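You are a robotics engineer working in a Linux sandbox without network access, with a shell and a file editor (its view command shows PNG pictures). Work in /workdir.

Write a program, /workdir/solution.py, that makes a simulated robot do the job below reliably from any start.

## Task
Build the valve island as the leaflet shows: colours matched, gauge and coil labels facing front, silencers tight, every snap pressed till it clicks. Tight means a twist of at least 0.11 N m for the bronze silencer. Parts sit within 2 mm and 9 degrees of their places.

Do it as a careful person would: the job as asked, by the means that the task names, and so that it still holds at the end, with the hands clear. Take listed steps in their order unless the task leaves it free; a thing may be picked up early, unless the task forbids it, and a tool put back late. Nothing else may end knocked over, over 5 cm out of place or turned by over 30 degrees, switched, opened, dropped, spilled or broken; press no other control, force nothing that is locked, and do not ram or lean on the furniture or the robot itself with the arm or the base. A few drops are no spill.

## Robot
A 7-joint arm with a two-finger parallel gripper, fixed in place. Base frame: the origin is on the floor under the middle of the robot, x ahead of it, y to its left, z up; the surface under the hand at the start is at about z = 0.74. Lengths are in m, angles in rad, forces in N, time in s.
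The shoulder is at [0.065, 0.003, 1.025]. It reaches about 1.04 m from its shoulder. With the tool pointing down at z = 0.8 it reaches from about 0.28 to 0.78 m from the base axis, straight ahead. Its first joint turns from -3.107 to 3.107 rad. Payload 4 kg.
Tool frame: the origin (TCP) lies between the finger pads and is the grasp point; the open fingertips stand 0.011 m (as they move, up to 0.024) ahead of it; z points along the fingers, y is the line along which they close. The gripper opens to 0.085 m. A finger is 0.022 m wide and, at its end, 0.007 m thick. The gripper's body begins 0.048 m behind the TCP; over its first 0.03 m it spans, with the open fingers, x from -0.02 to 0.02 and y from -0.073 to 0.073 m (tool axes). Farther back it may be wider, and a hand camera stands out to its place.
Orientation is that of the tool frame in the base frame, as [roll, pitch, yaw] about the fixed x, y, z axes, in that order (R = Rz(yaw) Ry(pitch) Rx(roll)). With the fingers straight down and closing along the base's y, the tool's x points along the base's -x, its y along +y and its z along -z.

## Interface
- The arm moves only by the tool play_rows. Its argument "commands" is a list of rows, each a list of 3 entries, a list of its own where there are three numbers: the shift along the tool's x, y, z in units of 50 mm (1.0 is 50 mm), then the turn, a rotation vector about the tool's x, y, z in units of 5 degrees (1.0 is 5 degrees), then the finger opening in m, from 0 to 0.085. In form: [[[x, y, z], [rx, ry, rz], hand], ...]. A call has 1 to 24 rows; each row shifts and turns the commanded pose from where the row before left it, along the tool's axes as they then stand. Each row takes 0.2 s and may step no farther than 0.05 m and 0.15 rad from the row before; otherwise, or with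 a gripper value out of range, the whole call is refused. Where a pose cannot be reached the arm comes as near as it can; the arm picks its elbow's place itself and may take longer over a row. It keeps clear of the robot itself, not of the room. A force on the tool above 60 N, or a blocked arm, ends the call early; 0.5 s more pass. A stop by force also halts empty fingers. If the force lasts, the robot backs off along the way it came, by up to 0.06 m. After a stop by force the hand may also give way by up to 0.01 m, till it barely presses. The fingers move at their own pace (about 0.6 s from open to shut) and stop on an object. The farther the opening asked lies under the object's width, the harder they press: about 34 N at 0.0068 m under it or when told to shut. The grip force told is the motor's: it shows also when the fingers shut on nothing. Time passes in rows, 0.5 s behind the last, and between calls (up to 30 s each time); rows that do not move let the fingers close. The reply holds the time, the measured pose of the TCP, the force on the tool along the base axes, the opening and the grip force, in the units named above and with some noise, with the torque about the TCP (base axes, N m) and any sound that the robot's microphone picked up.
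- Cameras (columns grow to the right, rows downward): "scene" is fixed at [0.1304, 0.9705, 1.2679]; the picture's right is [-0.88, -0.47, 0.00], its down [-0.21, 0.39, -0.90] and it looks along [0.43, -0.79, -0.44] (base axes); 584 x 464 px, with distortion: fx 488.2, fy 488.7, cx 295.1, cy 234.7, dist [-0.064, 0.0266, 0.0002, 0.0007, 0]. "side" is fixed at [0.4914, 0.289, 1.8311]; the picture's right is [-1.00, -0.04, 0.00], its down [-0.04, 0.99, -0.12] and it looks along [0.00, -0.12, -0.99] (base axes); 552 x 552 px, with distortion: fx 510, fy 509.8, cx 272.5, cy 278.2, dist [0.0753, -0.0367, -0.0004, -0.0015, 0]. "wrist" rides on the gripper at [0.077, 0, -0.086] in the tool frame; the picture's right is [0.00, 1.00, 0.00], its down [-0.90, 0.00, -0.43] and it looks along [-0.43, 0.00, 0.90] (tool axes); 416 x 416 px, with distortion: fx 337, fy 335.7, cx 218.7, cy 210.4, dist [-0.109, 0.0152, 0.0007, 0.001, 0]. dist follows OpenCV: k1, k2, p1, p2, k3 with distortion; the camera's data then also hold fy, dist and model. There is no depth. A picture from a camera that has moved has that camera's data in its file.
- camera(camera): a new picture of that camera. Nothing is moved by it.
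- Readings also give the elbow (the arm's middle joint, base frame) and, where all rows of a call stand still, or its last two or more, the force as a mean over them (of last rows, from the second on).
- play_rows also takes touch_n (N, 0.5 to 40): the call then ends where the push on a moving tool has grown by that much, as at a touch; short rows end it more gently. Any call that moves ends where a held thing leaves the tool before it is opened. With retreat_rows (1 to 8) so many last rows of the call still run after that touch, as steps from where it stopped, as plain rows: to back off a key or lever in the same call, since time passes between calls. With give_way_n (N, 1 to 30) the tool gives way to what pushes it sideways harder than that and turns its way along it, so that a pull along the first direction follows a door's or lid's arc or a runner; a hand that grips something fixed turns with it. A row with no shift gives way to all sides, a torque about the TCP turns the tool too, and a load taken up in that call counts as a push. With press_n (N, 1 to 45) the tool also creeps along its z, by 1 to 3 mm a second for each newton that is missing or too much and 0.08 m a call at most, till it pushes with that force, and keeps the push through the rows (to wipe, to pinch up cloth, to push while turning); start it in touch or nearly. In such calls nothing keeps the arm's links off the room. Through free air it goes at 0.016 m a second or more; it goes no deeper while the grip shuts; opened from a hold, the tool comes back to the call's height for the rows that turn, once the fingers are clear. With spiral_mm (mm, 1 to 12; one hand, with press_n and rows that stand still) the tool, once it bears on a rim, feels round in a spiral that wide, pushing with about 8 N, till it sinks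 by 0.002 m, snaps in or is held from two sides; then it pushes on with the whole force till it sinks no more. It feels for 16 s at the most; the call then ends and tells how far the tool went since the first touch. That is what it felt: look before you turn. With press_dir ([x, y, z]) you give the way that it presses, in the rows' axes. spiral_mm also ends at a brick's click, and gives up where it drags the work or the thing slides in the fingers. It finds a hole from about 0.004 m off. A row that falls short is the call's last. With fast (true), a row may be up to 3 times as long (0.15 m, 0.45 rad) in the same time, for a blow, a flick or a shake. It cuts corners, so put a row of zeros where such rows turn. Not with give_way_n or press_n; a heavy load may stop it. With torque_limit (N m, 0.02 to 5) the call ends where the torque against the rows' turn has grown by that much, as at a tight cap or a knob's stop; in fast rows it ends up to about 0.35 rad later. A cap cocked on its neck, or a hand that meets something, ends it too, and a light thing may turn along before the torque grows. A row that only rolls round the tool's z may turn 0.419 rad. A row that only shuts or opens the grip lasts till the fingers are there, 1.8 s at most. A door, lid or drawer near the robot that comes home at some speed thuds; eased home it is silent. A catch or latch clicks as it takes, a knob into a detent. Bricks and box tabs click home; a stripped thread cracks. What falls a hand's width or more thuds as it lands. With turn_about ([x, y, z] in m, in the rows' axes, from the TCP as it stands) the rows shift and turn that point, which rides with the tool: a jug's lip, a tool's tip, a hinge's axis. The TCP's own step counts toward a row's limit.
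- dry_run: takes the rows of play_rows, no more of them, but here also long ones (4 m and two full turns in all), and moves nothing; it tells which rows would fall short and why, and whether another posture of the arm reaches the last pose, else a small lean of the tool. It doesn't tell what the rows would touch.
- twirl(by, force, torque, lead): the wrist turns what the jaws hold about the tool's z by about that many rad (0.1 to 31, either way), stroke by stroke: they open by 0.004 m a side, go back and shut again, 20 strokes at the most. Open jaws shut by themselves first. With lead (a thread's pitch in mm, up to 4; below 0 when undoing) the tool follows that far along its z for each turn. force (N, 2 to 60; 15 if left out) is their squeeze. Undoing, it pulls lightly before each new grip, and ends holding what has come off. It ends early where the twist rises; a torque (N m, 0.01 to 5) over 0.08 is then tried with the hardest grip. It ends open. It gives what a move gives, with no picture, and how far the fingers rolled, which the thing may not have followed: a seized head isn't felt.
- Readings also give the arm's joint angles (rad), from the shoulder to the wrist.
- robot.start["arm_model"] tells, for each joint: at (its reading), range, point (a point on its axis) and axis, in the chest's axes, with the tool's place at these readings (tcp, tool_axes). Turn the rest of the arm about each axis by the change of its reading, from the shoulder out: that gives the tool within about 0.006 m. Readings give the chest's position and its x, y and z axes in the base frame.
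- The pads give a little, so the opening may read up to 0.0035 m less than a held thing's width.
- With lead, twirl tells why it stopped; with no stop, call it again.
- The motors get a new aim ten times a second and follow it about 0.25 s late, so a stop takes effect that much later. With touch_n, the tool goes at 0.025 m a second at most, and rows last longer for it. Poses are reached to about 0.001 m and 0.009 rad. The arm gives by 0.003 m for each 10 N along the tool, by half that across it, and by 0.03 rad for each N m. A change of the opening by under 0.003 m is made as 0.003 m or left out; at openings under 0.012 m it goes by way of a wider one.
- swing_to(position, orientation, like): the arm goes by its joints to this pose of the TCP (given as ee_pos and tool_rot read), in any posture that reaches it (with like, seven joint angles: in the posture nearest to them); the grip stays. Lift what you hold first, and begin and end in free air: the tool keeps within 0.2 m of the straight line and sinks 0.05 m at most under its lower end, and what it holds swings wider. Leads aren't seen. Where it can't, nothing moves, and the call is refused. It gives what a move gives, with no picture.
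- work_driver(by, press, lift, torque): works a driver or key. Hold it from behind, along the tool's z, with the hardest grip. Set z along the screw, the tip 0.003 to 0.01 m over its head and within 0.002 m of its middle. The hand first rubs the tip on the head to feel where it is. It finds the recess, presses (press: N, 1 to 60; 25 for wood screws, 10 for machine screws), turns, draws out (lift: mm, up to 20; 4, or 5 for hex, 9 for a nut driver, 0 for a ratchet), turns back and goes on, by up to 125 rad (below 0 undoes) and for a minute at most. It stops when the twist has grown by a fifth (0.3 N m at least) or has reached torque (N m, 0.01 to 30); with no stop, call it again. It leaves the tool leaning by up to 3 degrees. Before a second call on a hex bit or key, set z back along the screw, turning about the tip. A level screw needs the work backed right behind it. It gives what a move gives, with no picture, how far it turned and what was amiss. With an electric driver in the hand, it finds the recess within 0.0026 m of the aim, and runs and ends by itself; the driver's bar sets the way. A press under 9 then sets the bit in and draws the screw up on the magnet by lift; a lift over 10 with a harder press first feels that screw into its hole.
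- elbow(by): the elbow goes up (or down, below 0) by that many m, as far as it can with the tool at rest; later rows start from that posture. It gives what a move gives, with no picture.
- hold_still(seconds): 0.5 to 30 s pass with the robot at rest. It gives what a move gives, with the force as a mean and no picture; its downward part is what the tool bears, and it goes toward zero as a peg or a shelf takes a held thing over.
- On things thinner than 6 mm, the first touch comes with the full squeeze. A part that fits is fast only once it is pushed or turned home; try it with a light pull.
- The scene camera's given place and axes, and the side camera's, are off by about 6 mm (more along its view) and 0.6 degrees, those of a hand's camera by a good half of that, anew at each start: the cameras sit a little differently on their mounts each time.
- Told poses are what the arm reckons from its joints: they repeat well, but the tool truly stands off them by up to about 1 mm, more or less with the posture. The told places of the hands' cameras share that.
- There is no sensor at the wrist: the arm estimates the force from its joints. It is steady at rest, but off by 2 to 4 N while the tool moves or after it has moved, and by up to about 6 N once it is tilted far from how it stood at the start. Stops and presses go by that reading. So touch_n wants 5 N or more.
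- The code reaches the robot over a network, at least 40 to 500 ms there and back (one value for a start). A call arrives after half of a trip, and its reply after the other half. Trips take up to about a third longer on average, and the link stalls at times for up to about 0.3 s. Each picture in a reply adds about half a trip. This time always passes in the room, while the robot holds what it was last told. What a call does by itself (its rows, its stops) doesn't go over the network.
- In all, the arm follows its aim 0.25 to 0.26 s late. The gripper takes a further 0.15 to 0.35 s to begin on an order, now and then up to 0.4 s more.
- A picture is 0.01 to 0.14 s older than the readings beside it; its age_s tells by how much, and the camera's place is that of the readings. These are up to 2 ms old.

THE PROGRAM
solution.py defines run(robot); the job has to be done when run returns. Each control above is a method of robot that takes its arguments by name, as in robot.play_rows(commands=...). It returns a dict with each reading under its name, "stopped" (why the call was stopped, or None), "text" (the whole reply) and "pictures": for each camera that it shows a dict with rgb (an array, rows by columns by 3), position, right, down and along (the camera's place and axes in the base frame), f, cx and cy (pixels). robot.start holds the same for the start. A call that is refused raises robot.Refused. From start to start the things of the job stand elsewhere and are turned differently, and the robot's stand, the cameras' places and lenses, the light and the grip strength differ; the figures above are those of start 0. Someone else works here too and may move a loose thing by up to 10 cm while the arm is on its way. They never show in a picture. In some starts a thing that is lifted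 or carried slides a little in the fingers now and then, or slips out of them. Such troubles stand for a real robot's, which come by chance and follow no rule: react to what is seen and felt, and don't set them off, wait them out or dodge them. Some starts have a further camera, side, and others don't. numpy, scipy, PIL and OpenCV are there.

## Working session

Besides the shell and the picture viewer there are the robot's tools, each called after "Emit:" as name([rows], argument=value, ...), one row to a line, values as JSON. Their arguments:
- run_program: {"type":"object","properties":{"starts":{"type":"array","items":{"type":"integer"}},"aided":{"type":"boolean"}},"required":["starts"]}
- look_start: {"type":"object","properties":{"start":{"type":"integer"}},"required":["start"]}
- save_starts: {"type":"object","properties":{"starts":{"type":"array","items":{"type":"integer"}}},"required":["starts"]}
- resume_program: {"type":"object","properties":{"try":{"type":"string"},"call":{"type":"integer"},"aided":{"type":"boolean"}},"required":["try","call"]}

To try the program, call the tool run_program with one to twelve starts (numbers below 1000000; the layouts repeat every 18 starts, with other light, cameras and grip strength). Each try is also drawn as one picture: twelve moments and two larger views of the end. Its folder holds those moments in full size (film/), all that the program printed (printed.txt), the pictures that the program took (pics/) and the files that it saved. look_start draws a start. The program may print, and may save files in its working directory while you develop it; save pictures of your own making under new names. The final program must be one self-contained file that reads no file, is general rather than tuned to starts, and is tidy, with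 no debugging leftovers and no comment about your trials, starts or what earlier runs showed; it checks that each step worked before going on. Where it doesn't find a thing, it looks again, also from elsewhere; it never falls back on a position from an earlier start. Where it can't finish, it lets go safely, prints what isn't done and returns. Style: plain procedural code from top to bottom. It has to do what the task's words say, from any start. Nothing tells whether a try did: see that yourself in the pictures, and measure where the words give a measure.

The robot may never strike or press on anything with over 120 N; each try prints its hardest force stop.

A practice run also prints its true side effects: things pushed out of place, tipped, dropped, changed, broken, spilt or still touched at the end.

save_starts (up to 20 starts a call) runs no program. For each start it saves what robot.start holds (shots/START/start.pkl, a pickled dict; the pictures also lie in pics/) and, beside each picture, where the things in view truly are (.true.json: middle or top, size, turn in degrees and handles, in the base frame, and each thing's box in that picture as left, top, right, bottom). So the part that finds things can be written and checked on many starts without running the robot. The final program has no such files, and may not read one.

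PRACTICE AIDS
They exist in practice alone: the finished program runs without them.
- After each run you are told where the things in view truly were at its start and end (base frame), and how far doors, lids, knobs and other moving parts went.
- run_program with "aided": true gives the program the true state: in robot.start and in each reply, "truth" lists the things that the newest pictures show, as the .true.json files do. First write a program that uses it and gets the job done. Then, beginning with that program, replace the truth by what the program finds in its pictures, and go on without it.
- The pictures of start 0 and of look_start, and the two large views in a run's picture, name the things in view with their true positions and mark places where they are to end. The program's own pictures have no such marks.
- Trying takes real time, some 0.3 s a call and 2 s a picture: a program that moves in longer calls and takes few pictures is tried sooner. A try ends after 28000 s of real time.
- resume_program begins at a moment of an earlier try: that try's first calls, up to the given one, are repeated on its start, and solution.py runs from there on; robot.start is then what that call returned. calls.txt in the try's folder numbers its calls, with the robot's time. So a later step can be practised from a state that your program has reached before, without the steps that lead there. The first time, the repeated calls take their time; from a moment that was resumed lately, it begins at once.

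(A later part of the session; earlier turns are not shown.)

```bash
cd /workdir && cat src/e_arm.py src/dev.py src/x_res.py src/x_run.py
```

```text
# ---------------------------------------------------------------- the arm

STATE = {}
CAMERA_ON_TOOL = pose([0.077, 0, -0.087], [0, -0.4445, 0]) @ pose(turn=[0, 0, 90 * DEG])


class Trouble(Exception):
    """A step did not work; it may be tried again."""


def listen(reply):
    heard = str(reply.get("heard"))
    STATE["clicks"] += "snap" in heard or "click" in heard
    STATE["pops"] += "pop" in heard


def take_reading(reply):
    """Notes what the robot tells, and raises Trouble if the fingers have lost their part."""
    STATE["tool"] = pose(reply["ee_pos"], Rotation.from_euler("xyz", reply["tool_rot"]).as_rotvec())
    STATE["width"] = reply["width"]
    listen(reply)
    dev_reading(reply)  #DEV
    held = STATE["held"]
    if held and reply["width"] < held["width"] - 6.5 * MM:
        held.update(last=STATE["tool"][:3, 3], fallen=True)
        STATE["held"] = None
        raise Trouble("it slipped out of the fingers")
    return reply


def measure_arm(start):
    """Takes the shoulder's place and the lengths of the arm's parts from the robot's own data."""
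    model = start["arm_model"]
    points = np.array(model["point"])
    chest = np.array(start["chest position"])
    STATE["shoulder"] = chest + np.array(start["chest axes"]).T @ np.array([*points[0, :2], points[1, 2]])
    STATE["lengths"] = [np.linalg.norm(a - b) for a, b in
                        [(points[1], points[3]), (points[3], points[5]), (points[5], np.array(model["tcp"]))]]


def tool_pose(position, heading, lean=0.0):
    """Fingers down with the camera's side towards heading; lean swings the fingertips to that side."""
    return pose(position, [0, 0, heading]) @ pose(turn=[0, -lean, 0]) @ pose(turn=[np.pi, 0, 0])


def heading_of(tool):
    return np.arctan2(tool[0, 1], -tool[1, 1])


def bearing_of(point):
    return np.arctan2(*(point[:2] - STATE["shoulder"][:2])[::-1])


def posture_for(tool):
    """The joint angles with the elbow straight up, or None if the wrist is out of reach."""
    upper, fore, hand = STATE["lengths"]
    wrist = tool[:3, 3] - hand * tool[:3, 2] - STATE["shoulder"]
    span = np.linalg.norm(wrist)
    if not 0.27 < span < upper + fore - 0.012:
        return None
    bearing = np.arctan2(wrist[1], wrist[0])
    elbow = np.arccos((span ** 2 - upper ** 2 - fore ** 2) / (2 * upper * fore))
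    shoulder = np.arccos(wrist[2] / span) - np.arctan2(fore * np.sin(elbow), upper + fore * np.cos(elbow))
    forearm = pose(turn=[0, 0, bearing]) @ pose(turn=[0, shoulder + elbow, 0])
    local = forearm[:3, :3].T @ tool[:3, :3]
    roll = np.arctan2(local[1, 2], local[0, 2])
    roll = wrapped(2 * roll) / 2
    local = pose(turn=[0, 0, -roll])[:3, :3] @ local
    bend = np.arctan2(local[0, 2], local[2, 2])
    return np.array([bearing, shoulder, 0, elbow, roll, bend, np.arctan2(-local[1, 0], -local[1, 1])])


def in_reach(tool):
    joints = posture_for(tool)
    return (joints is not None and 0.2 < joints[5] < 1.95 and abs(joints[6]) < 2.85
            and abs(wrapped(heading_of(tool) - bearing_of(tool[:3, 3]))) < 2.85)


def rows_through(poses, opening, step=0.045, turn=0.14):
    """The rows that take the tool in straight lines from where it is through the poses."""
    rows, here = [], STATE["tool"]
    for goal in poses:
        shift, rotation = goal[:3, 3] - here[:3, 3], turn_of(inverse(here) @ goal)
        n = max(1, int(np.ceil(max(np.linalg.norm(shift) / step, np.linalg.norm(rotation) / turn))))
        for k in range(n):
            axes = (here @ pose(turn=rotation * k / n))[:3, :3]
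            rows.append([(shift @ axes / n / 0.05).tolist(), (rotation / n / (5 * DEG)).tolist(), opening])
        here = goal
    return rows


def still_rows(count):
    return [[[0, 0, 0], [0, 0, 0], STATE["opening"]]] * count


def play(rows, **options):
    """Plays the rows, 24 to a call, until one of the calls is stopped."""
    for k in range(0, len(rows), 24):
        reply = take_reading(STATE["robot"].play_rows(commands=rows[k:k + 24], **options))
        if reply["stopped"]:
            break
    return reply


def move(*poses, step=0.045, turn=0.14, **options):
    return play(rows_through(poses, STATE["opening"], step, turn), **options)


def move_exactly(goal):
    """The joints stick a little, so the last of the way is made up in small corrections."""
    for _ in range(4):
        if np.linalg.norm((STATE["tool"] - goal)[:2, 3]) > 0.3 * MM:
            play(rows_through([goal], STATE["opening"], 0.015) + still_rows(1))


def lower_to(goal, force=8, step=5 * MM):
    """Goes down to the goal unless something is touched before; returns how far above it the tool ends."""
    move(goal, step=step, touch_n=force)
    return STATE["tool"][2, 3] - goal[2, 3]


def press_down(force, rows=6, slant=0.33, **options):
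    """Pushes straight down. The arm bends outward under a load, so it has to creep on a slant towards the shoulder."""
    inward = unit((STATE["shoulder"] - STATE["tool"][:3, 3]) * [1, 1, 0])
    way = unit(slant * inward - UP) @ STATE["tool"][:3, :3]
    return play(still_rows(rows), press_n=force, press_dir=way.tolist(), **options)


def sink(force):
    """Lets the tool sink under a light push until something bears it."""
    for _ in range(5):
        height = STATE["tool"][2, 3]
        press_down(force, 5, slant=0)
        if height - STATE["tool"][2, 3] < 1 * MM:
            return


def set_fingers(opening):
    STATE["opening"] = float(np.clip(opening, 0, FULL_OPENING))
    return play(still_rows(3))


def swing_to(goal):
    """Goes through free air to a pose, in the posture that the plans assume."""
    angles = Rotation.from_matrix(goal[:3, :3]).as_euler("xyz")
    like = posture_for(goal) * [1, 1, 1, 1, -1, 1, -1]
    take_reading(STATE["robot"].swing_to(position=goal[:3, 3].tolist(), orientation=angles.tolist(), like=like.tolist()))


def tool_for_view(target, heading, lean, distance):
    """The tool's pose from which the camera looks straight at the target."""
    tool = tool_pose([0, 0, 0], heading, lean)
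    return placed(tool, target - carry_points(tool @ STATE["camera"], [0, 0, distance]))


import pickle, time  #DEV
DEV = {"n": 0, "tag": "", "t0": time.time(), "truth": {}}  #DEV
def dev_reading(r):  #DEV
    DEV["reply"] = r  #DEV
    if r.get("heard") or (r.get("stopped") and "changed by as much as was asked" not in r["stopped"]): log("   .", r.get("heard") or "", (r.get("stopped") or "")[:150], "w", r["width"], r["ee_pos"])  #DEV
def dev_keep(picture, view):  #DEV
    DEV["n"] += 1; view["n"] = DEV["n"]  #DEV
    world = {k: (t["pose"], t["sure"], t["fixed"], t["fallen"]) for k, t in STATE.get("things", {}).items()}  #DEV
    pickle.dump(dict(picture=picture, tool=view["tool"], width=STATE["width"], camera=STATE["camera"], truth=DEV.get("cam", {}).get("truth"), world=world, held=(STATE["held"]["name"], STATE["held"].get("in_hand")) if STATE.get("held") else None, bench=STATE.get("bench"), t=DEV["reply"]["t"], joints=DEV["reply"].get("joint angles")), open(f"v{DEV['n']:03d}.pkl", "wb"))  #DEV
def log(*a):  #DEV
    with np.printoptions(suppress=True, precision=4, linewidth=200):  #DEV
        print(f"[{DEV['reply']['t']:.0f}s v{DEV['n']}]", *a, file=DEV.setdefault("f", open("log.txt", "a")), flush=True)  #DEV
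def tell(tag, goal=None):  #DEV
    r = DEV["reply"]  #DEV
    skip = ("t", "ee_pos", "tool_rot", "ft_force", "ft_torque", "width", "finger_force", "joint angles", "elbow", "chest position", "chest axes", "text", "pictures", "truth", "joints allow a turn about the tool's z of", "mean force", "heard")  #DEV
    log("   ", tag, ((STATE["tool"] - goal)[:3, 3] / MM).round(1) if goal is not None else "", "F", np.round(r["ft_force"]), "w", round(r["width"] / MM, 1), r["finger_force"], {k: v for k, v in r.items() if k not in skip and not k.startswith("stopped") and v is not None} or "", "stop" if r.get("stopped") else "")  #DEV
def ecs(t): return "e/c/s " + " ".join(f"{t[k]:.2f}" for k in ("edges", "colours", "seen"))  #DEV
def dev_accept(thing, t):  #DEV
    log("  found", thing["name"], middle_of(t), "up", t["pose"][2, :3].round(2), "yaw", round(np.arctan2(t["pose"][1, 0], t["pose"][0, 0]) / DEG), ecs(t))  #DEV
def dev_lost(thing, t):  #DEV
    log("  lost", thing["name"], middle_of(t), ecs(t))  #DEV
def dev_tool(a): return f"h{heading_of(a) / DEG:.0f} l{np.arcsin(np.clip(a[2, 0], -1, 1)) / DEG:.0f}"  #DEV
def dev_plan(thing, p):  #DEV
    tip = carry_points(p["grasp"], [0, 0, tip_reach(p["width"])]) / MM  #DEV
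    log("  plan", thing["name"], middle_of(thing), f"cost {p['cost']:.1f} w{p['width'] / MM:.0f} tip", tip.round(), dev_tool(p["from"] @ p["grasp"]), f"o{p['opening'] / MM:.0f} ->", "home" if p["home"] else (p["to"][:3, 3].round(2), p["to"][2, :3].round(1)), dev_tool(p["to"] @ p["grasp"]), f"o{p['release'] / MM:.0f}")  #DEV
def dev_grip(thing, trial, view, edges, alls):  #DEV
    a = inverse(view["tool"]) @ trial["pose"]; m = thing["shape"]["middle"]  #DEV
    log("  grip", round(edges, 2), ((carry_points(a, m) - carry_points(thing["in_hand"], m)) / MM).round(1), (turn_of(a @ inverse(thing["in_hand"])) / DEG).round(1), "w", STATE["width"], np.round(alls, 2))  #DEV
def dev_check(thing, t):  #DEV
    log("  check", ecs(t), ((middle_of(t) - middle_of(thing)) / MM).round(1), (turn_of(t["pose"] @ inverse(thing["pose"])) / DEG).round(1))  #DEV
def resume(robot, run, n):
    d = pickle.load(open(f"/workdir/runs/{run}/v{n:03d}.pkl", "rb"))
    STATE.update(robot=robot, opening=FULL_OPENING, camera=d["camera"], things=list_things(), held=None, clicks=0,pops=0, bench=d["bench"])
    take_reading(robot.start)
    measure_arm(pickle.load(open("/workdir/shots/0/start.pkl", "rb")))
    for k, (p, s, f, fa) in d["world"].items(): STATE["things"][k].update(pose=p, sure=s, fixed=f, fallen=fa)
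    if d["held"]:
        t = STATE["held"] = STATE["things"][d["held"][0]]; t["in_hand"] = d["held"][1]
        t["width"] = min((g[1] * MM for g in KINDS[t["kind"]]["grips"]), key=lambda w: abs(w - d["width"])); STATE["opening"] = t["width"] - 10 * MM
    DEV["n"] = n
    steps = leaflet_steps()
    for s in sum(steps, []):
        for t in known():
            if t["fixed"] and t["kind"] == s["kind"] and np.linalg.norm((t["pose"] - on_rail(*s["place"]))[:3, 3]) < 0.01: s["part"] = t
    return steps




def press_tilted(force, tilt, rows=6):
    inward = -unit((STATE["tool"][:3, 3] - STATE["shoulder"]) * [1, 1, 0])
    return play(still_rows(rows), press_n=force, press_dir=(unit(tilt * inward - UP) @ STATE["tool"][:3, :3]).tolist())


def run(robot):
    steps = resume(robot, "012_start33", 28)
    thing = STATE["held"]; at = on_rail(STATIONS["blue"], 0, RAIL_TOP)
    tool = at @ inverse(thing["in_hand"])
    line_up(tool); before = raised(tool, 12.5 * MM); lower_to(before); move_exactly(before)
    lower_to(raised(tool, -3 * MM), 6, 3 * MM); press_down(7, 5); tell("bears", tool)
    for f in (14, 20, 25, 31):
        press_tilted(f, 0.3); tell(f"tilt .3 {f}", tool)
    press_tilted(3, 0.3); tell("back", tool)
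    for tilt in (0, 0.2, 0.4, 0.6):
        for f in (12, 24):
            press_tilted(f, tilt); tell(f"tilt {tilt} {f}", tool)
        take_reading(robot.hold_still(seconds=1)); tell("still", tool)
        press_tilted(3, tilt); tell("back", tool)
    let_go(at, 0.04)
    thing = STATE["things"]["red valve"]
    tool = best_from_above(thing, carry_points(thing["pose"], np.array([0, 8, 38]) * MM), 0)
    travel(tool); set_fingers(0); line_up(tool); lower_to(raised(tool, -2 * MM), 6, 3 * MM); tell("red touch", tool)
    for tilt in (0, 0.2, 0.4):
        for f in (15, 35):
            press_tilted(f, tilt); tell(f"tilt {tilt} {f}", tool)
        press_tilted(3, tilt); tell("back", tool)
    travel(STATE["tool"])
```

```bash
cd /workdir && cat src/f_world.py
```

```text
# ---------------------------------------------------------------- what lies where

DOWN, TOP, LEFT, RIGHT, FRONT, BACK = (0, 0, -1), (0, 0, 1), (-1, 0, 0), (1, 0, 0), (0, -1, 0), (0, 1, 0)

# rests: the sides on which a thing may lie; usual: how many of them are tried unless it has fallen.
# stand: the height of its lowest point over the bench when it stands upright in a holder.
# grips: the axis along which the fingers close, the width there, the points to hold, how far the tips pass them, a cost.
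# entry: the height over its seat at which a part first meets the island; sits: where it stays before it is pushed.
# push: the forces that are tried to take it home; crown: where the fingertips can press on it.
KINDS = {
    "valve": {"rests": [DOWN, LEFT, RIGHT, BACK, FRONT, (0, -0.92, 0.39), (0, 0.47, 0.88)], "usual": 3, "round": False,
              "grips": [(0, 28, [(0, 8, 19), (0, 16, 24), (0, 0, 17), (0, -14, 16)], 9, 0), (1, 64, [(0, 0, 14)], 9, 0.3),
                        (2, 38, [(0, 16, 19)], 9, 0.6)],
              "entry": 8.5, "sits": 1.5, "push": (24, 33), "crown": (0, 8, 38)},
    "plate": {"rests": [DOWN, TOP, LEFT, RIGHT], "usual": 1, "round": False,
              "grips": [(0, 28, [(0, 0, 10), (0, 12, 10), (0, -12, 10)], 7, 0), (1, 64, [(0, 0, 9.5)], 6, 0.3),
                        (2, 17, [(0, 0, 8.5)], 9, 0.6)],
              "entry": 8.5, "sits": 1.5, "push": (24, 33), "crown": (0, 0, 17)},
    "coil": {"rests": [DOWN, TOP, LEFT, RIGHT, BACK, FRONT], "usual": 1, "round": False,
             "grips": [(0, 24, [(0, 0, 16), (0, 0, 22)], 9, 0), (1, 36, [(0, -5, 14), (0, -5, 21)], 6, 0.3),
                       (2, 28, [(0, 0, 14)], 9, 0.6)],
             "entry": 35, "sits": 0, "push": ()},
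    "cap": {"rests": [DOWN, TOP, FRONT], "usual": 1, "round": True,
            "grips": [(0, 17, [(0, 0, 8)], 6, 0)],
            "entry": 7.5, "sits": 1.5, "push": (14, 21), "crown": (0, 0, 13.8)},
    "silencer": {"rests": [DOWN, FRONT, TOP], "usual": 1, "stand": 16, "round": True,
                 "grips": [(0, 20, [(0, 0, 29), (0, 0, 23)], 9, 0)],
                 "entry": 8, "sits": 5.3, "push": ()},
    "gauge": {"rests": [DOWN, BACK, FRONT, (0.94, 0, -0.33), (-0.94, 0, -0.33)], "usual": 1, "stand": 7, "round": False,
              "grips": [(0, 40, [(0, 0, 31)], 9, 0), (1, 24, [(0, 0, 31)], 9, 3)],
              "entry": 17, "sits": 1.5, "push": (21, 30), "crown": (0, 0, 51)},
    "fitting": {"rests": [FRONT, TOP], "usual": 1, "round": True,
                "grips": [(0, 18.5, [(0, 0, 12)], 9, 0)],
                "entry": 17, "sits": 5.5, "push": (21, 30), "crown": (0, 0, 28)},
    "holder": {"rests": [DOWN], "usual": 1, "round": False},
}


def list_things():
    """Everything of the job, large things first; none has a pose until it is seen."""
    listed = [("rail", "rail", "alloy", rail_shape()), ("leaflet", "leaflet", "white", leaflet_shape())]
    listed += [(f"{c} valve", "valve", c, valve_shape(c)) for c in COLOURS]
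    listed += [(f"holder {k}", "holder", "white", holder_shape()) for k in (1, 2)]
    listed += [(f"silencer {k}", "silencer", "bronze", silencer_shape()) for k in (1, 2)]
    listed += [("gauge", "gauge", "black", gauge_shape()), ("blanking plate", "plate", "black", plate_shape())]
    listed += [(f"coil {k}", "coil", "black", coil_shape()) for k in (1, 2, 3, 4)]
    listed += [("fitting", "fitting", "white", fitting_shape())]
    listed += [(f"{c} cap", "cap", c, cap_shape(c)) for c in COLOURS]
    return {name: {"name": name, "kind": kind, "paint": paint, "shape": s, "pose": None, "sure": False,
                   "fixed": kind not in KINDS, "fallen": False, "last": None, "seen_in": None, "misses": []} for name, kind, paint, s in listed}


def known(*but):
    """The things whose place is sure, but for the given ones."""
    return [t for t in STATE["things"].values() if t["sure"] and all(t["name"] != b["name"] for b in but)]


def middle_of(thing):
    return carry_points(thing["pose"], thing["shape"]["middle"])


def on_rail(x, y, z):
    return STATE["things"]["rail"]["pose"] @ pose(np.array([x, y, z]) * MM)


def resting(s, side, heading, place):
    """The pose of a shape that lies on one side, with its middle over the place."""
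    tip = Rotation.align_vectors([DOWN], [side])[0].as_rotvec()
    a = pose(turn=[0, 0, heading]) @ pose(turn=tip)
    offset = carry_points(a, s["middle"])
    offset[2] = carry_points(a, s["corners"])[:, 2].min()
    return placed(a, place - offset)


def on_work_area(points):
    """Whether points lie on the part of the bench where the kit can be."""
    local = carry_points(inverse(on_rail(0, 0, 0)), points)
    return ((np.abs(local[..., 0]) < 0.64) & (local[..., 1] < 0.33) & (points[..., 0] > 0.235)
            & (np.linalg.norm(points[..., :2] - STATE["shoulder"][:2], axis=-1) < 0.98))


GRID = 4


def grid_rays(view):
    rows, columns = view["rgb"].shape[:2]
    pixels = np.stack(np.meshgrid(np.arange(0, columns, GRID), np.arange(0, rows, GRID)), -1) + (GRID - 1) / 2
    return pixels, rays_of(view, pixels)


def cover_of(view, things, like=None):
    """The pixels that the things cover, with a margin; given a paint, only those where they look like it."""
    pixels, rays = grid_rays(view)
    depth, paint, normal = cast(things, view["pose"][:3, 3], rays)
    hit = np.isfinite(depth)
    if like:
        hit &= np.abs(np.log(shaded(paint, normal)[:, None] / PAINTS[like])).max(2).min(1) < 0.55
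    hit = cv2.resize(hit.reshape(pixels.shape[:2]).astype(np.uint8), view["rgb"].shape[1::-1], interpolation=cv2.INTER_NEAREST)
    return cv2.dilate(hit, np.ones((7, 7), np.uint8)) > 0


def weigh_colours(view):
    """Rates each pixel from -1 to 1 for each paint, as a face that looks sideways and as one that looks up."""
    pixels, _ = grid_rays(view)
    size = view["rgb"].shape[1::-1]
    view["area"] = np.ones(size[::-1], bool)
    if STATE["things"]["rail"]["sure"]:
        area = on_work_area(on_level(view, pixels, STATE["bench"])).reshape(pixels.shape[:2])
        view["area"] = cv2.resize(area.astype(np.uint8), size, interpolation=cv2.INTER_NEAREST) > 0
    bare = view["area"] & ~cover_of(view, view["hand"] + known())
    if bare.mean() < 0.03:
        bare[:] = True
    colour = view["rgb"] / np.median(view["rgb"][bare], 0)
    view["colour"] = colour.astype(np.float32)
    tint = (colour - colour.mean(2, keepdims=True)) / (colour.sum(2, keepdims=True) + 0.3)
    strength = np.linalg.norm(tint, axis=2)
    level = np.log(colour.mean(2) + 0.02).astype(np.float32)
    shade = np.zeros_like(level)
    for band in (0.35, 0.2):
        bench = (bare & (strength < 0.05) & (np.abs(level - shade) < band)).astype(np.float32)
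        total, share = (cv2.resize(cv2.GaussianBlur(m[::GRID, ::GRID], (0, 0), 7), size) for m in (bench * level, bench))
        shade = total / (share + 0.01)
    level = level - shade
    coloured = np.clip((strength - 0.07) / 0.03, 0, 1)
    gains = np.zeros((len(PAINTS), 2, *level.shape), np.float32)
    for k, faces in enumerate(zip(PAINT_SIDE, PAINT_TOP)):
        for up, paint in enumerate(faces):
            own = (paint - paint.mean()) / (paint.sum() + 0.3)
            if np.linalg.norm(own) > 0.1:
                along = tint @ unit(own)
                gains[k, up] = np.clip(np.minimum((along - 0.075) / 0.04, (along / (strength + 1e-6) - 0.88) / 0.05), -1, 1)
            else:
                expected = np.log(paint.mean())
                beyond = np.sign(expected) * level - min(abs(expected) / 3, 0.35)
                gains[k, up] = np.clip(beyond / 0.12, -1, 1) * min(1, abs(expected) / 0.7) * (1 - coloured) - coloured
    view["gains"] = gains


def take_view():
    """A picture of the hand camera, taken at rest."""
    take_reading(STATE["robot"].hold_still(seconds=0.5))
    reply = STATE["robot"].camera(camera="wrist")
    listen(reply)
    DEV["cam"] = reply  #DEV
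    picture = reply["pictures"]["wrist"]
    view = make_view(picture)
    view["tool"] = STATE["tool"]
    view["pose"] = view["tool"] @ STATE["camera"]
    view["hand"] = [{"shape": hand_shape(STATE["width"]), "pose": view["tool"]}]
    dev_keep(picture, view)  #DEV
    weigh_colours(view)
    return view


def visible_skin(thing, view, others, most=400):
    """Points of the thing's skin that the camera sees: their places, areas and ratings, and the share seen."""
    s, a, eye = thing["shape"], thing["pose"], view["pose"][:3, 3]
    points, normals = carry_points(a, s["skin"]), s["skin_normal"] @ a[:3, :3].T
    facing = np.sum(unit(eye - points) * normals, 1)
    index = np.flatnonzero(facing > 0.1)
    stride = 1 + len(index) // most
    index = index[::stride]
    rays, distance = unit(points[index] - eye), np.linalg.norm(points[index] - eye, axis=1)
    own = cast([thing], eye, rays)[0] > distance - 0.03 * MM
    index, rays, distance = index[own], rays[own], distance[own]
    area = s["skin_area"][index] * facing[index] * stride
    seen = inside_picture(view, project(view, points[index]), 2) & (cast(others, eye, rays)[0] > distance - 1 * MM)
    index = index[seen]
    return points[index], area[seen], (s["skin_paint"][index], (normals[index, 2] > 0.5).astype(int)), area[seen].sum() / max(area.sum(), 1e-12)


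def gains_at(view, gains, face, points):
    pixels = project(view, points)
    inside = inside_picture(view, pixels, 0)
    column, row = np.where(inside[..., None], pixels + 0.5, 0).astype(int).T
    return gains[face[0], face[1], row.T, column.T] * inside


def in_sight(thing, view):
    return inside_picture(view, project(view, middle_of(thing)), -0.5 * thing["shape"]["radius"] * view["lens"][0, 0]
                          / np.linalg.norm(middle_of(thing) - view["pose"][:3, 3]))


def colour_match(thing, views, others):
    """How well the pictures have the thing's colours, from -1 to 1, and the largest share of it that one shows."""
    gain, total, best = 0.0, 1e-9, 0.0
    for view in views:
        points, area, face, share = visible_skin(thing, view, view["hand"] + others)
        level = np.abs(np.log(np.where(face[1][:, None], PAINT_TOP[face[0]], PAINT_SIDE[face[0]]))).max(1)
        gain += np.sum(area * gains_at(view, view["gains"], face, points))
        total += np.sum(area * np.minimum(level / 0.7, 1))
        best = max(best, share)
    return gain / total, best


FLAT = [6 * MM, 6 * MM, 0.02 * MM, 1e-4, 1e-4, 0.15]
SEATED = [1 * MM, 1 * MM, 3 * MM, 0.03, 0.03, 0.1]
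FREE = [5 * MM, 5 * MM, 5 * MM, 0.2, 0.2, 0.2]


def neighbours(thing, reach=0.12):
    centre = middle_of(thing)
    return [t for t in known(thing) if np.linalg.norm(middle_of(t) - centre) < t["shape"]["radius"] + reach]


def clearest_first(views, thing, others):
    return sorted(views, key=lambda v: -visible_skin(thing, v, v["hand"] + others, 60)[3] ** 2
                  / np.linalg.norm(v["pose"][:3, 3] - middle_of(thing)))


def assess(thing, at, views, spread=FLAT):
    """Fits the thing to the pictures from a first pose, and rates the fit by edges and colours."""
    trial = dict(thing, pose=at)
    others = neighbours(trial)
    views = [v for v in views if in_sight(trial, v)]
    if len(views) > 3:
        views = clearest_first(views, trial, others)[:3]
    trial["edges"] = refine(trial, views, others, spread, reaches=(5, 3, 1.5))
    trial["colours"], trial["seen"] = colour_match(trial, views, others)
    trial["merit"] = trial["edges"] + trial["colours"]
    return trial


def is_convincing(trial):
    return trial["seen"] > 0.45 and trial["edges"] > 0.5 and trial["colours"] > 0.3 and trial["merit"] > 1.1


def collides(trial):
    """Whether a thing at this pose would lie within another."""
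    points = carry_points(trial["pose"], trial["shape"]["skin"])
    return any(np.mean(distance_to(t["shape"], carry_points(inverse(t["pose"]), points)) < -2 * MM) > 0.03
               for t in neighbours(trial, trial["shape"]["radius"]) if "stand" not in KINDS[trial["kind"]] or t["kind"] != "holder")


def guesses_at(thing, view, pixel, level):
    """The most likely poses of a thing that lies on a level and shows at a pixel."""
    s, kind, gains = thing["shape"], KINDS[thing["kind"]], view["gains"] * view["free"]
    steps = np.linspace(-1, 1, 13) * min(0.85 * s["radius"], 25 * MM)
    shifts = np.array([(x, y, 0) for x in steps for y in steps])
    guesses = []
    for side in kind["rests"] if thing["fallen"] else kind["rests"][:kind["usual"]]:
        height = carry_points(resting(s, side, 0, np.zeros(3)), s["middle"])[2]
        stand = kind.get("stand", 0) * MM * (side == DOWN)
        place = on_level(view, [pixel], level + stand + 1.3 * height)[0] - 1.3 * height * UP
        headings = [0] if kind["round"] and side in (DOWN, TOP) else np.arange(24) * 15 * DEG
        scored = []
        for heading in headings:
            a = resting(s, side, heading, place)
            points, area, face, _ = visible_skin({"shape": s, "pose": a}, view, [], 200)
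            score = gains_at(view, gains, face, points + shifts[:, None]) @ area
            scored.append((score.max(), pose(shifts[score.argmax()]) @ a))
        guesses += [g for k, g in enumerate(scored) if g[0] >= max(scored[k - 1][0], scored[(k + 1) % len(scored)][0])]
    guesses.sort(key=lambda g: -g[0])
    return [a for score, a in guesses[:5] if score > max(0, 0.6 * guesses[0][0])]


def blobs_of(view, paint, free, level):
    """Patches of a paint among the free pixels: their area in square metres, their middle pixel and their place."""
    gain = view["gains"][PAINT_INDEX[paint]]
    patch = ((gain[1] > 0.3) & free).astype(np.uint8)
    count, _, stats, centres = cv2.connectedComponentsWithStats(cv2.morphologyEx(patch, cv2.MORPH_OPEN, np.ones((3, 3))))
    if count < 2:
        return []
    places = on_level(view, centres[1:], level)
    areas = stats[1:, 4] * (np.linalg.norm(places - view["pose"][:3, 3], axis=1) / view["lens"][0, 0]) ** 2
    return [b for b in zip(areas, centres[1:], places) if b[0] > 40 * MM ** 2]


def find_rail(views):
    """The rail is known by its red and its blue label, four stations apart."""
    rail, level = STATE["things"]["rail"], STATE["bench"] + RAIL_TOP * MM
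    red, blue = ([b[2] for v in views for b in blobs_of(v, c, ~cover_of(v, v["hand"]), level) if b[0] < 900 * MM ** 2]
                 for c in ("red", "blue"))
    best = (0.3, None)
    for a, b in [(a, b) for a in red for b in blue if abs(np.linalg.norm(a - b) - 0.184) < 0.012]:
        guess = pose((a + b) / 2, [0, 0, np.arctan2(*(b - a)[1::-1])]) @ pose([0, 40 * MM, -RAIL_TOP * MM])
        best = max(best, (colour_match(dict(rail, pose=guess), views, [])[0], guess), key=lambda g: g[0])
    rail["pose"], rail["sure"] = best[1], best[1] is not None
    if rail["sure"]:
        refine(rail, [v for v in views if in_sight(rail, v)], [], FLAT, reaches=(8, 5, 3))


def calibrate(views):
    """Finds the camera's true place on the tool and the rail's pose from several views of the rail."""
    rail, marks = STATE["things"]["rail"], []
    for view in views:
        trial = dict(rail)
        if refine(trial, [view], [], [8 * MM] * 3 + [0.015] * 3, reaches=(12, 8, 5, 3, 2)) > 0.5:
            marks.append(edge_marks(view, trial, [], 1.5))
    if len(marks) < 4:
        raise Trouble("the rail was not seen clearly")
    first = rail["pose"]

    def unpack(x):
        return CAMERA_ON_TOOL @ pose(x[:3], x[3:6]), pose(x[6:9]) @ first @ pose(turn=[0, 0, x[9]])

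    def errors(x):
        camera, a = unpack(x)
        return np.concatenate([mark_errors(m, pose(x[10 + 3 * k:13 + 3 * k]) @ a, m["view"]["tool"] @ camera)
                               for k, m in enumerate(marks)])

    spread = np.array([4 * MM] * 3 + [0.008] * 3 + [20 * MM] * 3 + [0.1] + [0.03 * MM] * 3 * len(marks))
    x = np.zeros(len(spread))
    for tolerance in (10, 3, 1, 1):
        x = settle(errors, np.concatenate([m["weight"] for m in marks]), spread, x, tolerance)
    STATE["camera"], rail["pose"] = unpack(x)
    STATE["bench"] = rail["pose"][2, 3]
    log("cal", len(marks), x[:6], rail["pose"][:3, 3], turn_of(rail["pose"]) / DEG, np.median(np.abs(errors(x))))  #DEV


def find_leaflet(views):
    """The leaflet stands behind the rail: a white strip with bare bench before it and at its ends."""
    leaflet = STATE["things"]["leaflet"]
    strip = np.arange(-205, 206, 10)
    white = [(x, 0.57 * z - 1, z) for x in strip for z in (6, 12)] + [(x, 0.57 * z, z) for x in (-204, 204) for z in range(20, 90, 6)]
    bare = [(x, y, 0) for x in strip for y in (-6, -14)] + [(x, 0.57 * z, z) for x in (-222, 222) for z in range(20, 90, 6)]
    points, sign = np.array(white + bare) * MM, np.array([1] * len(white) + [-1] * len(bare))
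    shifts = np.array([(x, y, 0) for x in np.arange(-350, 351, 14) for y in np.arange(130, 381, 7)]) * MM
    maps = [(v, v["gains"] * ~cover_of(v, v["hand"] + known())) for v in views]
    best = (-np.inf, None)
    for heading in np.arange(-24, 25, 2) * DEG:
        spread = carry_points(on_rail(0, 0, 0), carry_points(pose(turn=[0, 0, heading]), points) + shifts[:, None])
        score = sum(gains_at(v, gains, (PAINT_INDEX["white"], 1), spread) @ sign for v, gains in maps)
        best = max(best, (score.max(), on_rail(0, 0, 0) @ pose(shifts[score.argmax()], [0, 0, heading])), key=lambda g: g[0])
    leaflet["pose"], leaflet["sure"] = best[1], True
    refine(leaflet, views, known(leaflet), FLAT, reaches=(8, 5, 3))


def claim_patches(views, wanted, paint):
    """Gives the patches of a paint that no known thing explains to the wanted things that fit them."""
    tried = []
    for view in views:
        view["free"] = view["area"] & ~cover_of(view, view["hand"] + known())
    while any(t["paint"] == paint for t in wanted):
        blobs = [(k, *b) for k, v in enumerate(views) for b in blobs_of(v, paint, v["free"], STATE["bench"] + 15 * MM)]
        blobs = [b for b in blobs if sum(np.linalg.norm(b[3] - p) < 12 * MM for _, p in tried) < 2
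                 and all(k != b[0] or np.linalg.norm(b[3] - p) > 5 * MM for k, p in tried)]
        if not blobs or len(tried) > 30:
            return
        k, area, pixel, place = max(blobs, key=lambda b: b[1])
        tried.append((k, place))
        near = [t for t in wanted if t["paint"] == paint and t["shape"]["radius"] ** 2 > area / 5
                and (not t["sure"] or np.linalg.norm(middle_of(t) - place) < 0.14)]
        near = {t["kind"]: t for t in sorted(near, key=lambda t: (not t["sure"], t["fallen"]))}
        trials = [assess(t, a, views) for t in near.values() for a in guesses_at(t, views[k], pixel, STATE["bench"])]
        if trials and 0.9 < max(t["merit"] for t in trials) < 1.6:
            rough = max(trials, key=lambda t: t["merit"])
            view = clearest_first(views, rough, neighbours(rough))[0]
            trials += [assess(rough, a, views) for a in guesses_at(rough, view, project(view, middle_of(rough)), STATE["bench"])]
        trials = [t for t in trials if is_convincing(t) and (not t["sure"] or t["seen"] > 0.8 and t["merit"] > 1.4) and not collides(t)]
        if trials:
            best = max(trials, key=lambda t: t["merit"] + 10 * t["shape"]["radius"])
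            thing = STATE["things"][best["name"]]
            dev_accept(thing, best)  #DEV
            thing.update(pose=best["pose"], sure=True, seen_in=views)
            wanted[:] = [t for t in wanted if t is not thing]
            for view in views:
                view["free"] &= ~cover_of(view, [thing])


def lose(thing, fallen=False):
    thing.update(last=middle_of(thing), pose=None, sure=False, fallen=thing["fallen"] or fallen)


def update_world(views):
    """Confirms the loose things that the pictures should show, and looks for those that are missing or may have moved."""
    wanted = []
    for thing in [t for t in STATE["things"].values() if not t["fixed"]]:
        if thing["pose"] is not None and any(in_sight(thing, v) for v in views):
            trial = assess(thing, thing["pose"], views)
            if is_convincing(trial):
                thing.update(pose=trial["pose"] if trial["seen"] > 0.7 else thing["pose"], sure=True, seen_in=views)
                continue
            if trial["seen"] > 0.6:
                dev_lost(thing, trial)  #DEV
                thing["sure"] = False
                if trial["colours"] < -0.3:
                    lose(thing)
        wanted.append(thing)
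    for paint in ["bronze"] + COLOURS + ["black", "white"]:
        claim_patches(views, wanted, paint)


def levels_under(view, pixel, heights):
    """The heights of the surfaces on which a thing that shows at a pixel may lie."""
    places = np.vstack([on_level(view, [pixel], STATE["bench"] + z * MM) for z in range(8, 104, 6)])
    x, y = cells_of(places).T
    gap = places[:, 2] - heights[y, x]
    return STATE["bench"] + 6 * MM * np.unique(np.round((heights[y, x] - STATE["bench"])[(gap > 0) & (gap < 30 * MM)] / (6 * MM)))


def find_fallen(thing, views):
    """Looks for a part in any pose, also on top of other things, where the pictures have its colour and nothing known has."""
    paint = "blue" if thing["kind"] == "fitting" else thing["paint"]
    thing["fallen"], heights, blobs, trials = True, height_map(1, thing), [], []
    for view in views:
        view["free"] = view["area"] & ~cover_of(view, view["hand"]) & ~cover_of(view, known(), paint)
        blobs += [(view, *blob) for blob in blobs_of(view, paint, view["free"], STATE["bench"] + 15 * MM)]
    for view, _, pixel, _ in sorted(blobs, key=lambda b: -b[1])[:6]:
        for level in levels_under(view, pixel, heights):
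            for guess in guesses_at(thing, view, pixel, level):
                trial = assess(thing, guess, views, FREE)
                if trial["merit"] > 0.4:
                    trials.append(assess(thing, trial["pose"], views, FREE))
        trials = [t for t in trials if is_convincing(t) and not collides(t)]
        if any(t["merit"] > 1.5 for t in trials):
            break
    if trials:
        best = max(trials, key=lambda t: t["merit"])
        dev_accept(thing, best)  #DEV
        thing.update(pose=best["pose"], sure=True, seen_in=views)


def read_label(plate, view):
    """Turns the blanking plate's pose round if its label reads upside down."""
    letters = np.zeros((200, 600), np.uint8)
    cv2.putText(letters, "SPARE", (10, 150), cv2.FONT_HERSHEY_SIMPLEX, 4, 255, 14)
    left, top, width, height = cv2.boundingRect(letters)
    word = cv2.resize(letters[top:top + height, left:left + width].astype(np.float32), (160, 37), interpolation=cv2.INTER_AREA)
    word = cv2.Sobel(cv2.GaussianBlur(np.pad(word, 4), (0, 0), 3), cv2.CV_32F, 1, 0)
    x, y = np.meshgrid(np.arange(-94, 95) / 8, np.arange(34, -35, -1) / 8)
    label, poses, scores = np.stack([x, y, np.full_like(x, 17)], -1) * MM, [], []
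    for turn in (0, np.pi):
        poses.append(plate["pose"] @ pose(turn=[0, 0, turn]))
        ink = -sample(view["rgb"], project(view, carry_points(poses[-1], label))).mean(2)
        scores.append(cv2.matchTemplate(cv2.Sobel(ink, cv2.CV_32F, 1, 0), word, cv2.TM_CCOEFF_NORMED).max())
    log("  label", scores)  #DEV
    if plate["pose"][2, 2] > -0.5:
        plate["pose"] = poses[np.argmax(scores)]
```

```bash
cd /workdir && cat src/g_plan.py
```

```text
# ---------------------------------------------------------------- room for the hand

MAP_CORNER, MAP_SIZE = np.array([-0.1, -1.0]), np.array([1500, 2200])
TALLEST_PART, TRAVEL_MARGIN = 60 * MM, 12


def cells_of(points):
    return np.clip((points[:, :2] - MAP_CORNER) / MM + 0.5, 0, MAP_SIZE - 1).astype(np.int32)


def height_map(margin, but=None):
    """How high things stand over each square mm of the bench, when they are widened by a margin in mm."""
    heights = np.full(MAP_SIZE[::-1], STATE["bench"], np.float32)
    things = [t for t in STATE["things"].values() if t["pose"] is not None and t is not but]
    solids = [carry_points(t["pose"], q["corners"]) for t in things for q in t["shape"]["solids"] if not q["flat"]]
    for corners in sorted(solids, key=lambda c: c[:, 2].max()):
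        outline = cv2.convexHull(cells_of(corners))
        cv2.fillConvexPoly(heights, outline, corners[:, 2].max())
        cv2.polylines(heights, [outline], True, corners[:, 2].max(), 2 * margin)
    return heights


def headroom(heights, tool, points):
    """By how much points that ride with the tool stand above the map."""
    points = carry_points(tool, points)
    x, y = cells_of(points).T
    return (points[:, 2] - heights[y, x]).min()


def moving_points():
    held = STATE["held"]
    if held:
        skin = np.vstack([held["shape"]["skin"], held["shape"]["corners"]])
        return np.vstack([hand_shape(held["width"])["points"], carry_points(held["in_hand"], skin)])
    return np.vstack([hand_shape(opening)["points"] for opening in (0.02, FULL_OPENING)])


def way_between(start, goal):
    """Poses along a straight line, turning the way round that the wrist allows; every fourth is a row's end."""
    headings = [bearing_of(a[:3, 3]) + wrapped(heading_of(a) - bearing_of(a[:3, 3])) for a in (start, goal)]
    first, last = (pose(turn=[0, 0, -h]) @ placed(a, 0) for a, h in zip((start, goal), headings))
    tilt, turn, shift = turn_of(last @ inverse(first)), headings[1] - headings[0], (goal - start)[:3, 3]
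    rows = int(max(np.linalg.norm(shift) / 0.04, np.hypot(turn, np.linalg.norm(tilt)) / 0.13)) + 1
    return [pose(start[:3, 3] + s * shift, [0, 0, headings[0] + s * turn]) @ pose(turn=s * tilt) @ first
            for s in np.arange(1, 4 * rows + 1) / (4 * rows)]


def lifted_clear(way, heights, points):
    """The ends of the way's rows, lifted so that the hand rises, passes over everything and sinks again."""
    needed = np.array([a[2, 3] + max(0, TRAVEL_MARGIN * MM - headroom(heights, a, points)) for a in way])
    levels = np.array([needed[max(0, k - 3):k + 4].max() for k in range(0, len(way), 4)])
    levels = np.minimum(np.maximum.accumulate(levels), np.maximum.accumulate(levels[::-1])[::-1])
    return [raised(a, level - a[2, 3]) for a, level in zip(way[::4], levels)] + [raised(way[-1], needed[-1] - way[-1][2, 3])]


def travel(goal):
    """Takes the tool to the goal, or as low above it as is safe; empty fingers open on the way."""
    heights, points = np.maximum(height_map(TRAVEL_MARGIN), STATE["bench"] + TALLEST_PART), moving_points()
    start = STATE["tool"]
    middle = (start + goal)[:3, 3] / 2
    nearer = pose(STATE["shoulder"], [0, 0, bearing_of(middle)]) @ pose([0.45, 0, 0])
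    heading = np.mean([wrapped(heading_of(a) - bearing_of(a[:3, 3])) for a in (start, goal)]) + bearing_of(middle)
    via = tool_pose([*nearer[:2, 3], middle[2]], heading)
    way = lifted_clear([start] + way_between(start, goal), heights, points)
    if not all(in_reach(a) for a in way[2:-2]):
        log("  detour")  #DEV
        way = lifted_clear([start] + way_between(start, via) + way_between(via, goal), heights, points)
    if way[0][2, 3] > start[2, 3] + 4 * MM:
        move(raised(start, min(way[0][2, 3] - start[2, 3], 0.02)), step=0.01)
        move(way[0], step=0.025)
    if not STATE["held"]:
        STATE["opening"] = FULL_OPENING
    reply = move(*way[1:])
    off = inverse(way[-1]) @ STATE["tool"]
    if np.linalg.norm(off[:3, 3]) > 0.012 or np.linalg.norm(turn_of(off)) > 0.06:
        raise Trouble(f"the arm did not get there ({reply['stopped']})")


# ---------------------------------------------------------------- choosing a grasp

# From roomy to tight: how much wider than the part the fingers open, their margin to other things, and the cost.
FITS = [(12, 5, 0.0), (9, 3, 0.5), (7, 2, 1.2), (5, 1, 3.0)]
STEEPEST, STOP_COST = 62 * DEG, 4.0
GRASPS = {}


def grasps_of(thing):
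    """All ways to hold a part, as poses of the tool in the part's frame."""
    if thing["kind"] not in GRASPS:
        grasps = GRASPS[thing["kind"]] = []
        for axis, width, points, deepest, cost in KINDS[thing["kind"]]["grips"]:
            closing, first, second = np.roll(np.eye(3), -axis, 0)
            hand = hand_shape((width + FITS[-1][0]) * MM)["points"]
            hand = hand[hand[:, 2] > -0.085]
            for angle, flip, rank, depth in product(np.arange(24) * 15 * DEG, (1, -1), range(len(points)), range(deepest, -1, -3)):
                along = np.cos(angle) * first + np.sin(angle) * second
                tool = pose(np.array(points[rank]) * MM + along * (depth * MM - tip_reach(width * MM)))
                tool[:3, :3] = np.c_[np.cross(flip * closing, along), flip * closing, along]
                bite = depth + 11 * min(abs(np.sin(angle)), abs(np.cos(angle)))
                if bite >= 3 and distance_to(thing["shape"], carry_points(tool, hand)).min() > 1 * MM:
                    grasps.append({"tool": tool, "width": width * MM, "cost": cost + 0.4 * rank + (deepest - depth) ** 2 / 40})
    return GRASPS[thing["kind"]]


def tool_cost(tool, width, maps, steepest=STEEPEST):
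    """How awkward it is to have the hand at a pose round a part of this width, and how far it can open there."""
    lean = np.arccos(min(1, -tool[2, 2]))
    if lean < steepest and abs(tool[2, 1]) < 0.4 and in_reach(tool) and in_reach(raised(tool, 0.07)):
        twist = wrapped(heading_of(tool) - bearing_of(tool[:3, 3]))
        for (spare, _, cost), heights in zip(FITS, maps):
            if all(headroom(heights, tool, hand_shape(w)["points"]) > 1.4 * MM for w in (width, width + spare * MM)):
                return cost + (lean / 0.6) ** 2 + (twist / 2.5) ** 2 + 10 * tool[2, 1] ** 2, width + spare * MM
    return np.inf, width


def ways_to_hold(thing, at, maps, steepest=STEEPEST):
    """For each grasp, the cost of using it on the part at a pose, the opening and that pose; round parts may spin."""
    grasps = grasps_of(thing)
    costs, details = np.full(len(grasps), np.inf), [None] * len(grasps)
    axes = np.array([g["tool"][:3, :3] for g in grasps])
    for spin in np.arange(24) * 15 * DEG if KINDS[thing["kind"]]["round"] else [0]:
        a = at @ pose(turn=[0, 0, spin])
        rise = a[2, :3] @ axes
        for k in np.flatnonzero((rise[:, 2] < -np.cos(steepest)) & (np.abs(rise[:, 1]) < 0.4)):
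            cost, opening = tool_cost(a @ grasps[k]["tool"], grasps[k]["width"], maps, steepest)
            if cost < costs[k]:
                costs[k], details[k] = cost, (a, opening)
    return costs, details


def missed(thing, tool):
    """The cost of taking a part in a way that has failed before."""
    return sum(np.exp(-np.linalg.norm(turn_of(inverse(miss) @ tool))) for miss in thing["misses"])


def free_site(thing):
    """A place on the bench, in easy reach and far from other things, where a part can be set down."""
    room = cv2.distanceTransform((height_map(1, thing) < STATE["bench"] + 1 * MM).astype(np.uint8), cv2.DIST_L2, 5) * MM
    spots = np.array([pose(turn=[0, 0, bearing])[:3, 0] * radius + STATE["shoulder"]
                      for bearing in np.arange(-44, 59, 2) * DEG for radius in np.arange(0.36, 0.6, 0.02)])
    spots[:, 2] = STATE["bench"]
    spots = spots[on_work_area(spots) & (spots[:, 0] > 0.34)]
    x, y = cells_of(spots).T
    radius = np.linalg.norm((spots - STATE["shoulder"])[:, :2], axis=1)
    return spots[np.argmax(np.minimum(room[y, x], 0.1) - 0.15 * np.abs(radius - 0.48)
                           - 0.05 * np.linalg.norm(spots - middle_of(thing), axis=1))]


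def plan_rough_move(thing, maps):
    """Where no proper grasp has room: a pinch across the part's middle that takes it to a free site as it lies."""
    points = carry_points(thing["pose"], thing["shape"]["skin"])
    narrowest = min(grip[1] for grip in KINDS[thing["kind"]]["grips"]) * MM
    middle, site, best = np.average(points, 0, thing["shape"]["skin_area"]), free_site(thing), (np.inf, None)
    away = pose(site * [1, 1, 0], [0, 0, bearing_of(site) - bearing_of(middle)]) @ pose(-middle * [1, 1, 0])
    away = raised(away, STATE["bench"] - points[:, 2].min())
    for heading, lean, aside, depth in product(np.arange(-180, 180, 10) * DEG, np.arange(-3, 5) * 15 * DEG, (0, 5, -5), (7, 4, 1)):
        tool = tool_pose(middle, heading, lean) @ pose([aside * MM, 0, depth * MM - tip_reach(narrowest)])
        local = carry_points(inverse(tool), points)
        between = local[(np.abs(local[:, 0]) < 11 * MM) & (local[:, 2] < tip_reach(narrowest)), 1]
        tool, width = tool @ pose([0, (between.min() + between.max()) / 2, 0]), np.ptp(between)
        cost, opening = tool_cost(tool, width, maps)
        cost += 40 * width + 0.1 * abs(aside) + (7 - depth) ** 2 / 20 + 0.15 * np.linalg.norm(turn_of(inverse(STATE["tool"]) @ tool))
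        if (cost + missed(thing, tool) < best[0] and width < 0.072 and in_reach(away @ tool)
                and headroom(maps[-1], tool, hand_shape(narrowest)["points"]) > 1 * MM
                and distance_to(thing["shape"], carry_points(inverse(thing["pose"]) @ tool, hand_shape(opening)["points"])).min() > 0):
            best = (cost + missed(thing, tool), {
                "grasp": inverse(thing["pose"]) @ tool, "width": narrowest, "widest": opening, "from": thing["pose"],
                "opening": opening, "to": away @ thing["pose"], "release": opening, "home": False})
            best[1]["cost"] = cost + 100  #DEV
    return best[1]


def plan_move(thing, seat):
    """The best next move for a part: to its seat, or to a stop on the bench from which it can be taken better.

    Without a seat the part is only moved out of the way. None if the fingers have no room."""
    kind, grasps = KINDS[thing["kind"]], grasps_of(thing)
    maps = [height_map(margin, thing) for _, margin, _ in FITS]
    if seat is None:
        return plan_rough_move(thing, maps)
    sides = [s for s in kind["rests"] if max(np.abs(s)) == 1 and not (s == DOWN and "stand" in kind)]
    own = np.array([g["cost"] for g in grasps])
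    start, picks = ways_to_hold(thing, thing["pose"], maps)
    for k in np.flatnonzero(np.isfinite(start)):
        tool = picks[k][0] @ grasps[k]["tool"]
        start[k] += own[k] + 0.15 * np.linalg.norm(turn_of(inverse(STATE["tool"]) @ tool))
        start[k] += missed(thing, tool)
    end, puts = ways_to_hold(thing, seat, maps, 32 * DEG if DOWN in sides else STEEPEST)
    totals, ends = [start + 1.5 * end], [puts]
    if totals[0].min() > STOP_COST + 2 and np.isfinite(start).any():
        site = free_site(thing)
        stops = [ways_to_hold(thing, resting(thing["shape"], side, turn_of(seat)[2] + turn, site), maps)
                 for side in sides for turn in np.arange(8) * 45 * DEG]
        costs = np.array([c for c, _ in stops])
        between = np.array([(own + c + costs).min(1) for c in costs]) + STOP_COST
        onward = (own + costs + 1.5 * end).min(1)
        for _ in range(2):
            onward = np.minimum(onward, (between + onward).min(1))
        totals += list(start + costs + STOP_COST + onward[:, None])
        ends += [d for _, d in stops]
    stop, k = np.unravel_index(np.argmin(totals), np.shape(totals))
    if not np.isfinite(totals[stop][k]):
        return plan_rough_move(thing, maps)
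    return {"grasp": grasps[k]["tool"], "width": grasps[k]["width"], "widest": grasps[k]["width"] + 2.5 * MM,
            "from": picks[k][0], "opening": picks[k][1], "to": ends[stop][k][0], "release": ends[stop][k][1], "home": stop == 0,
            "cost": totals[stop][k],  #DEV
            }
```

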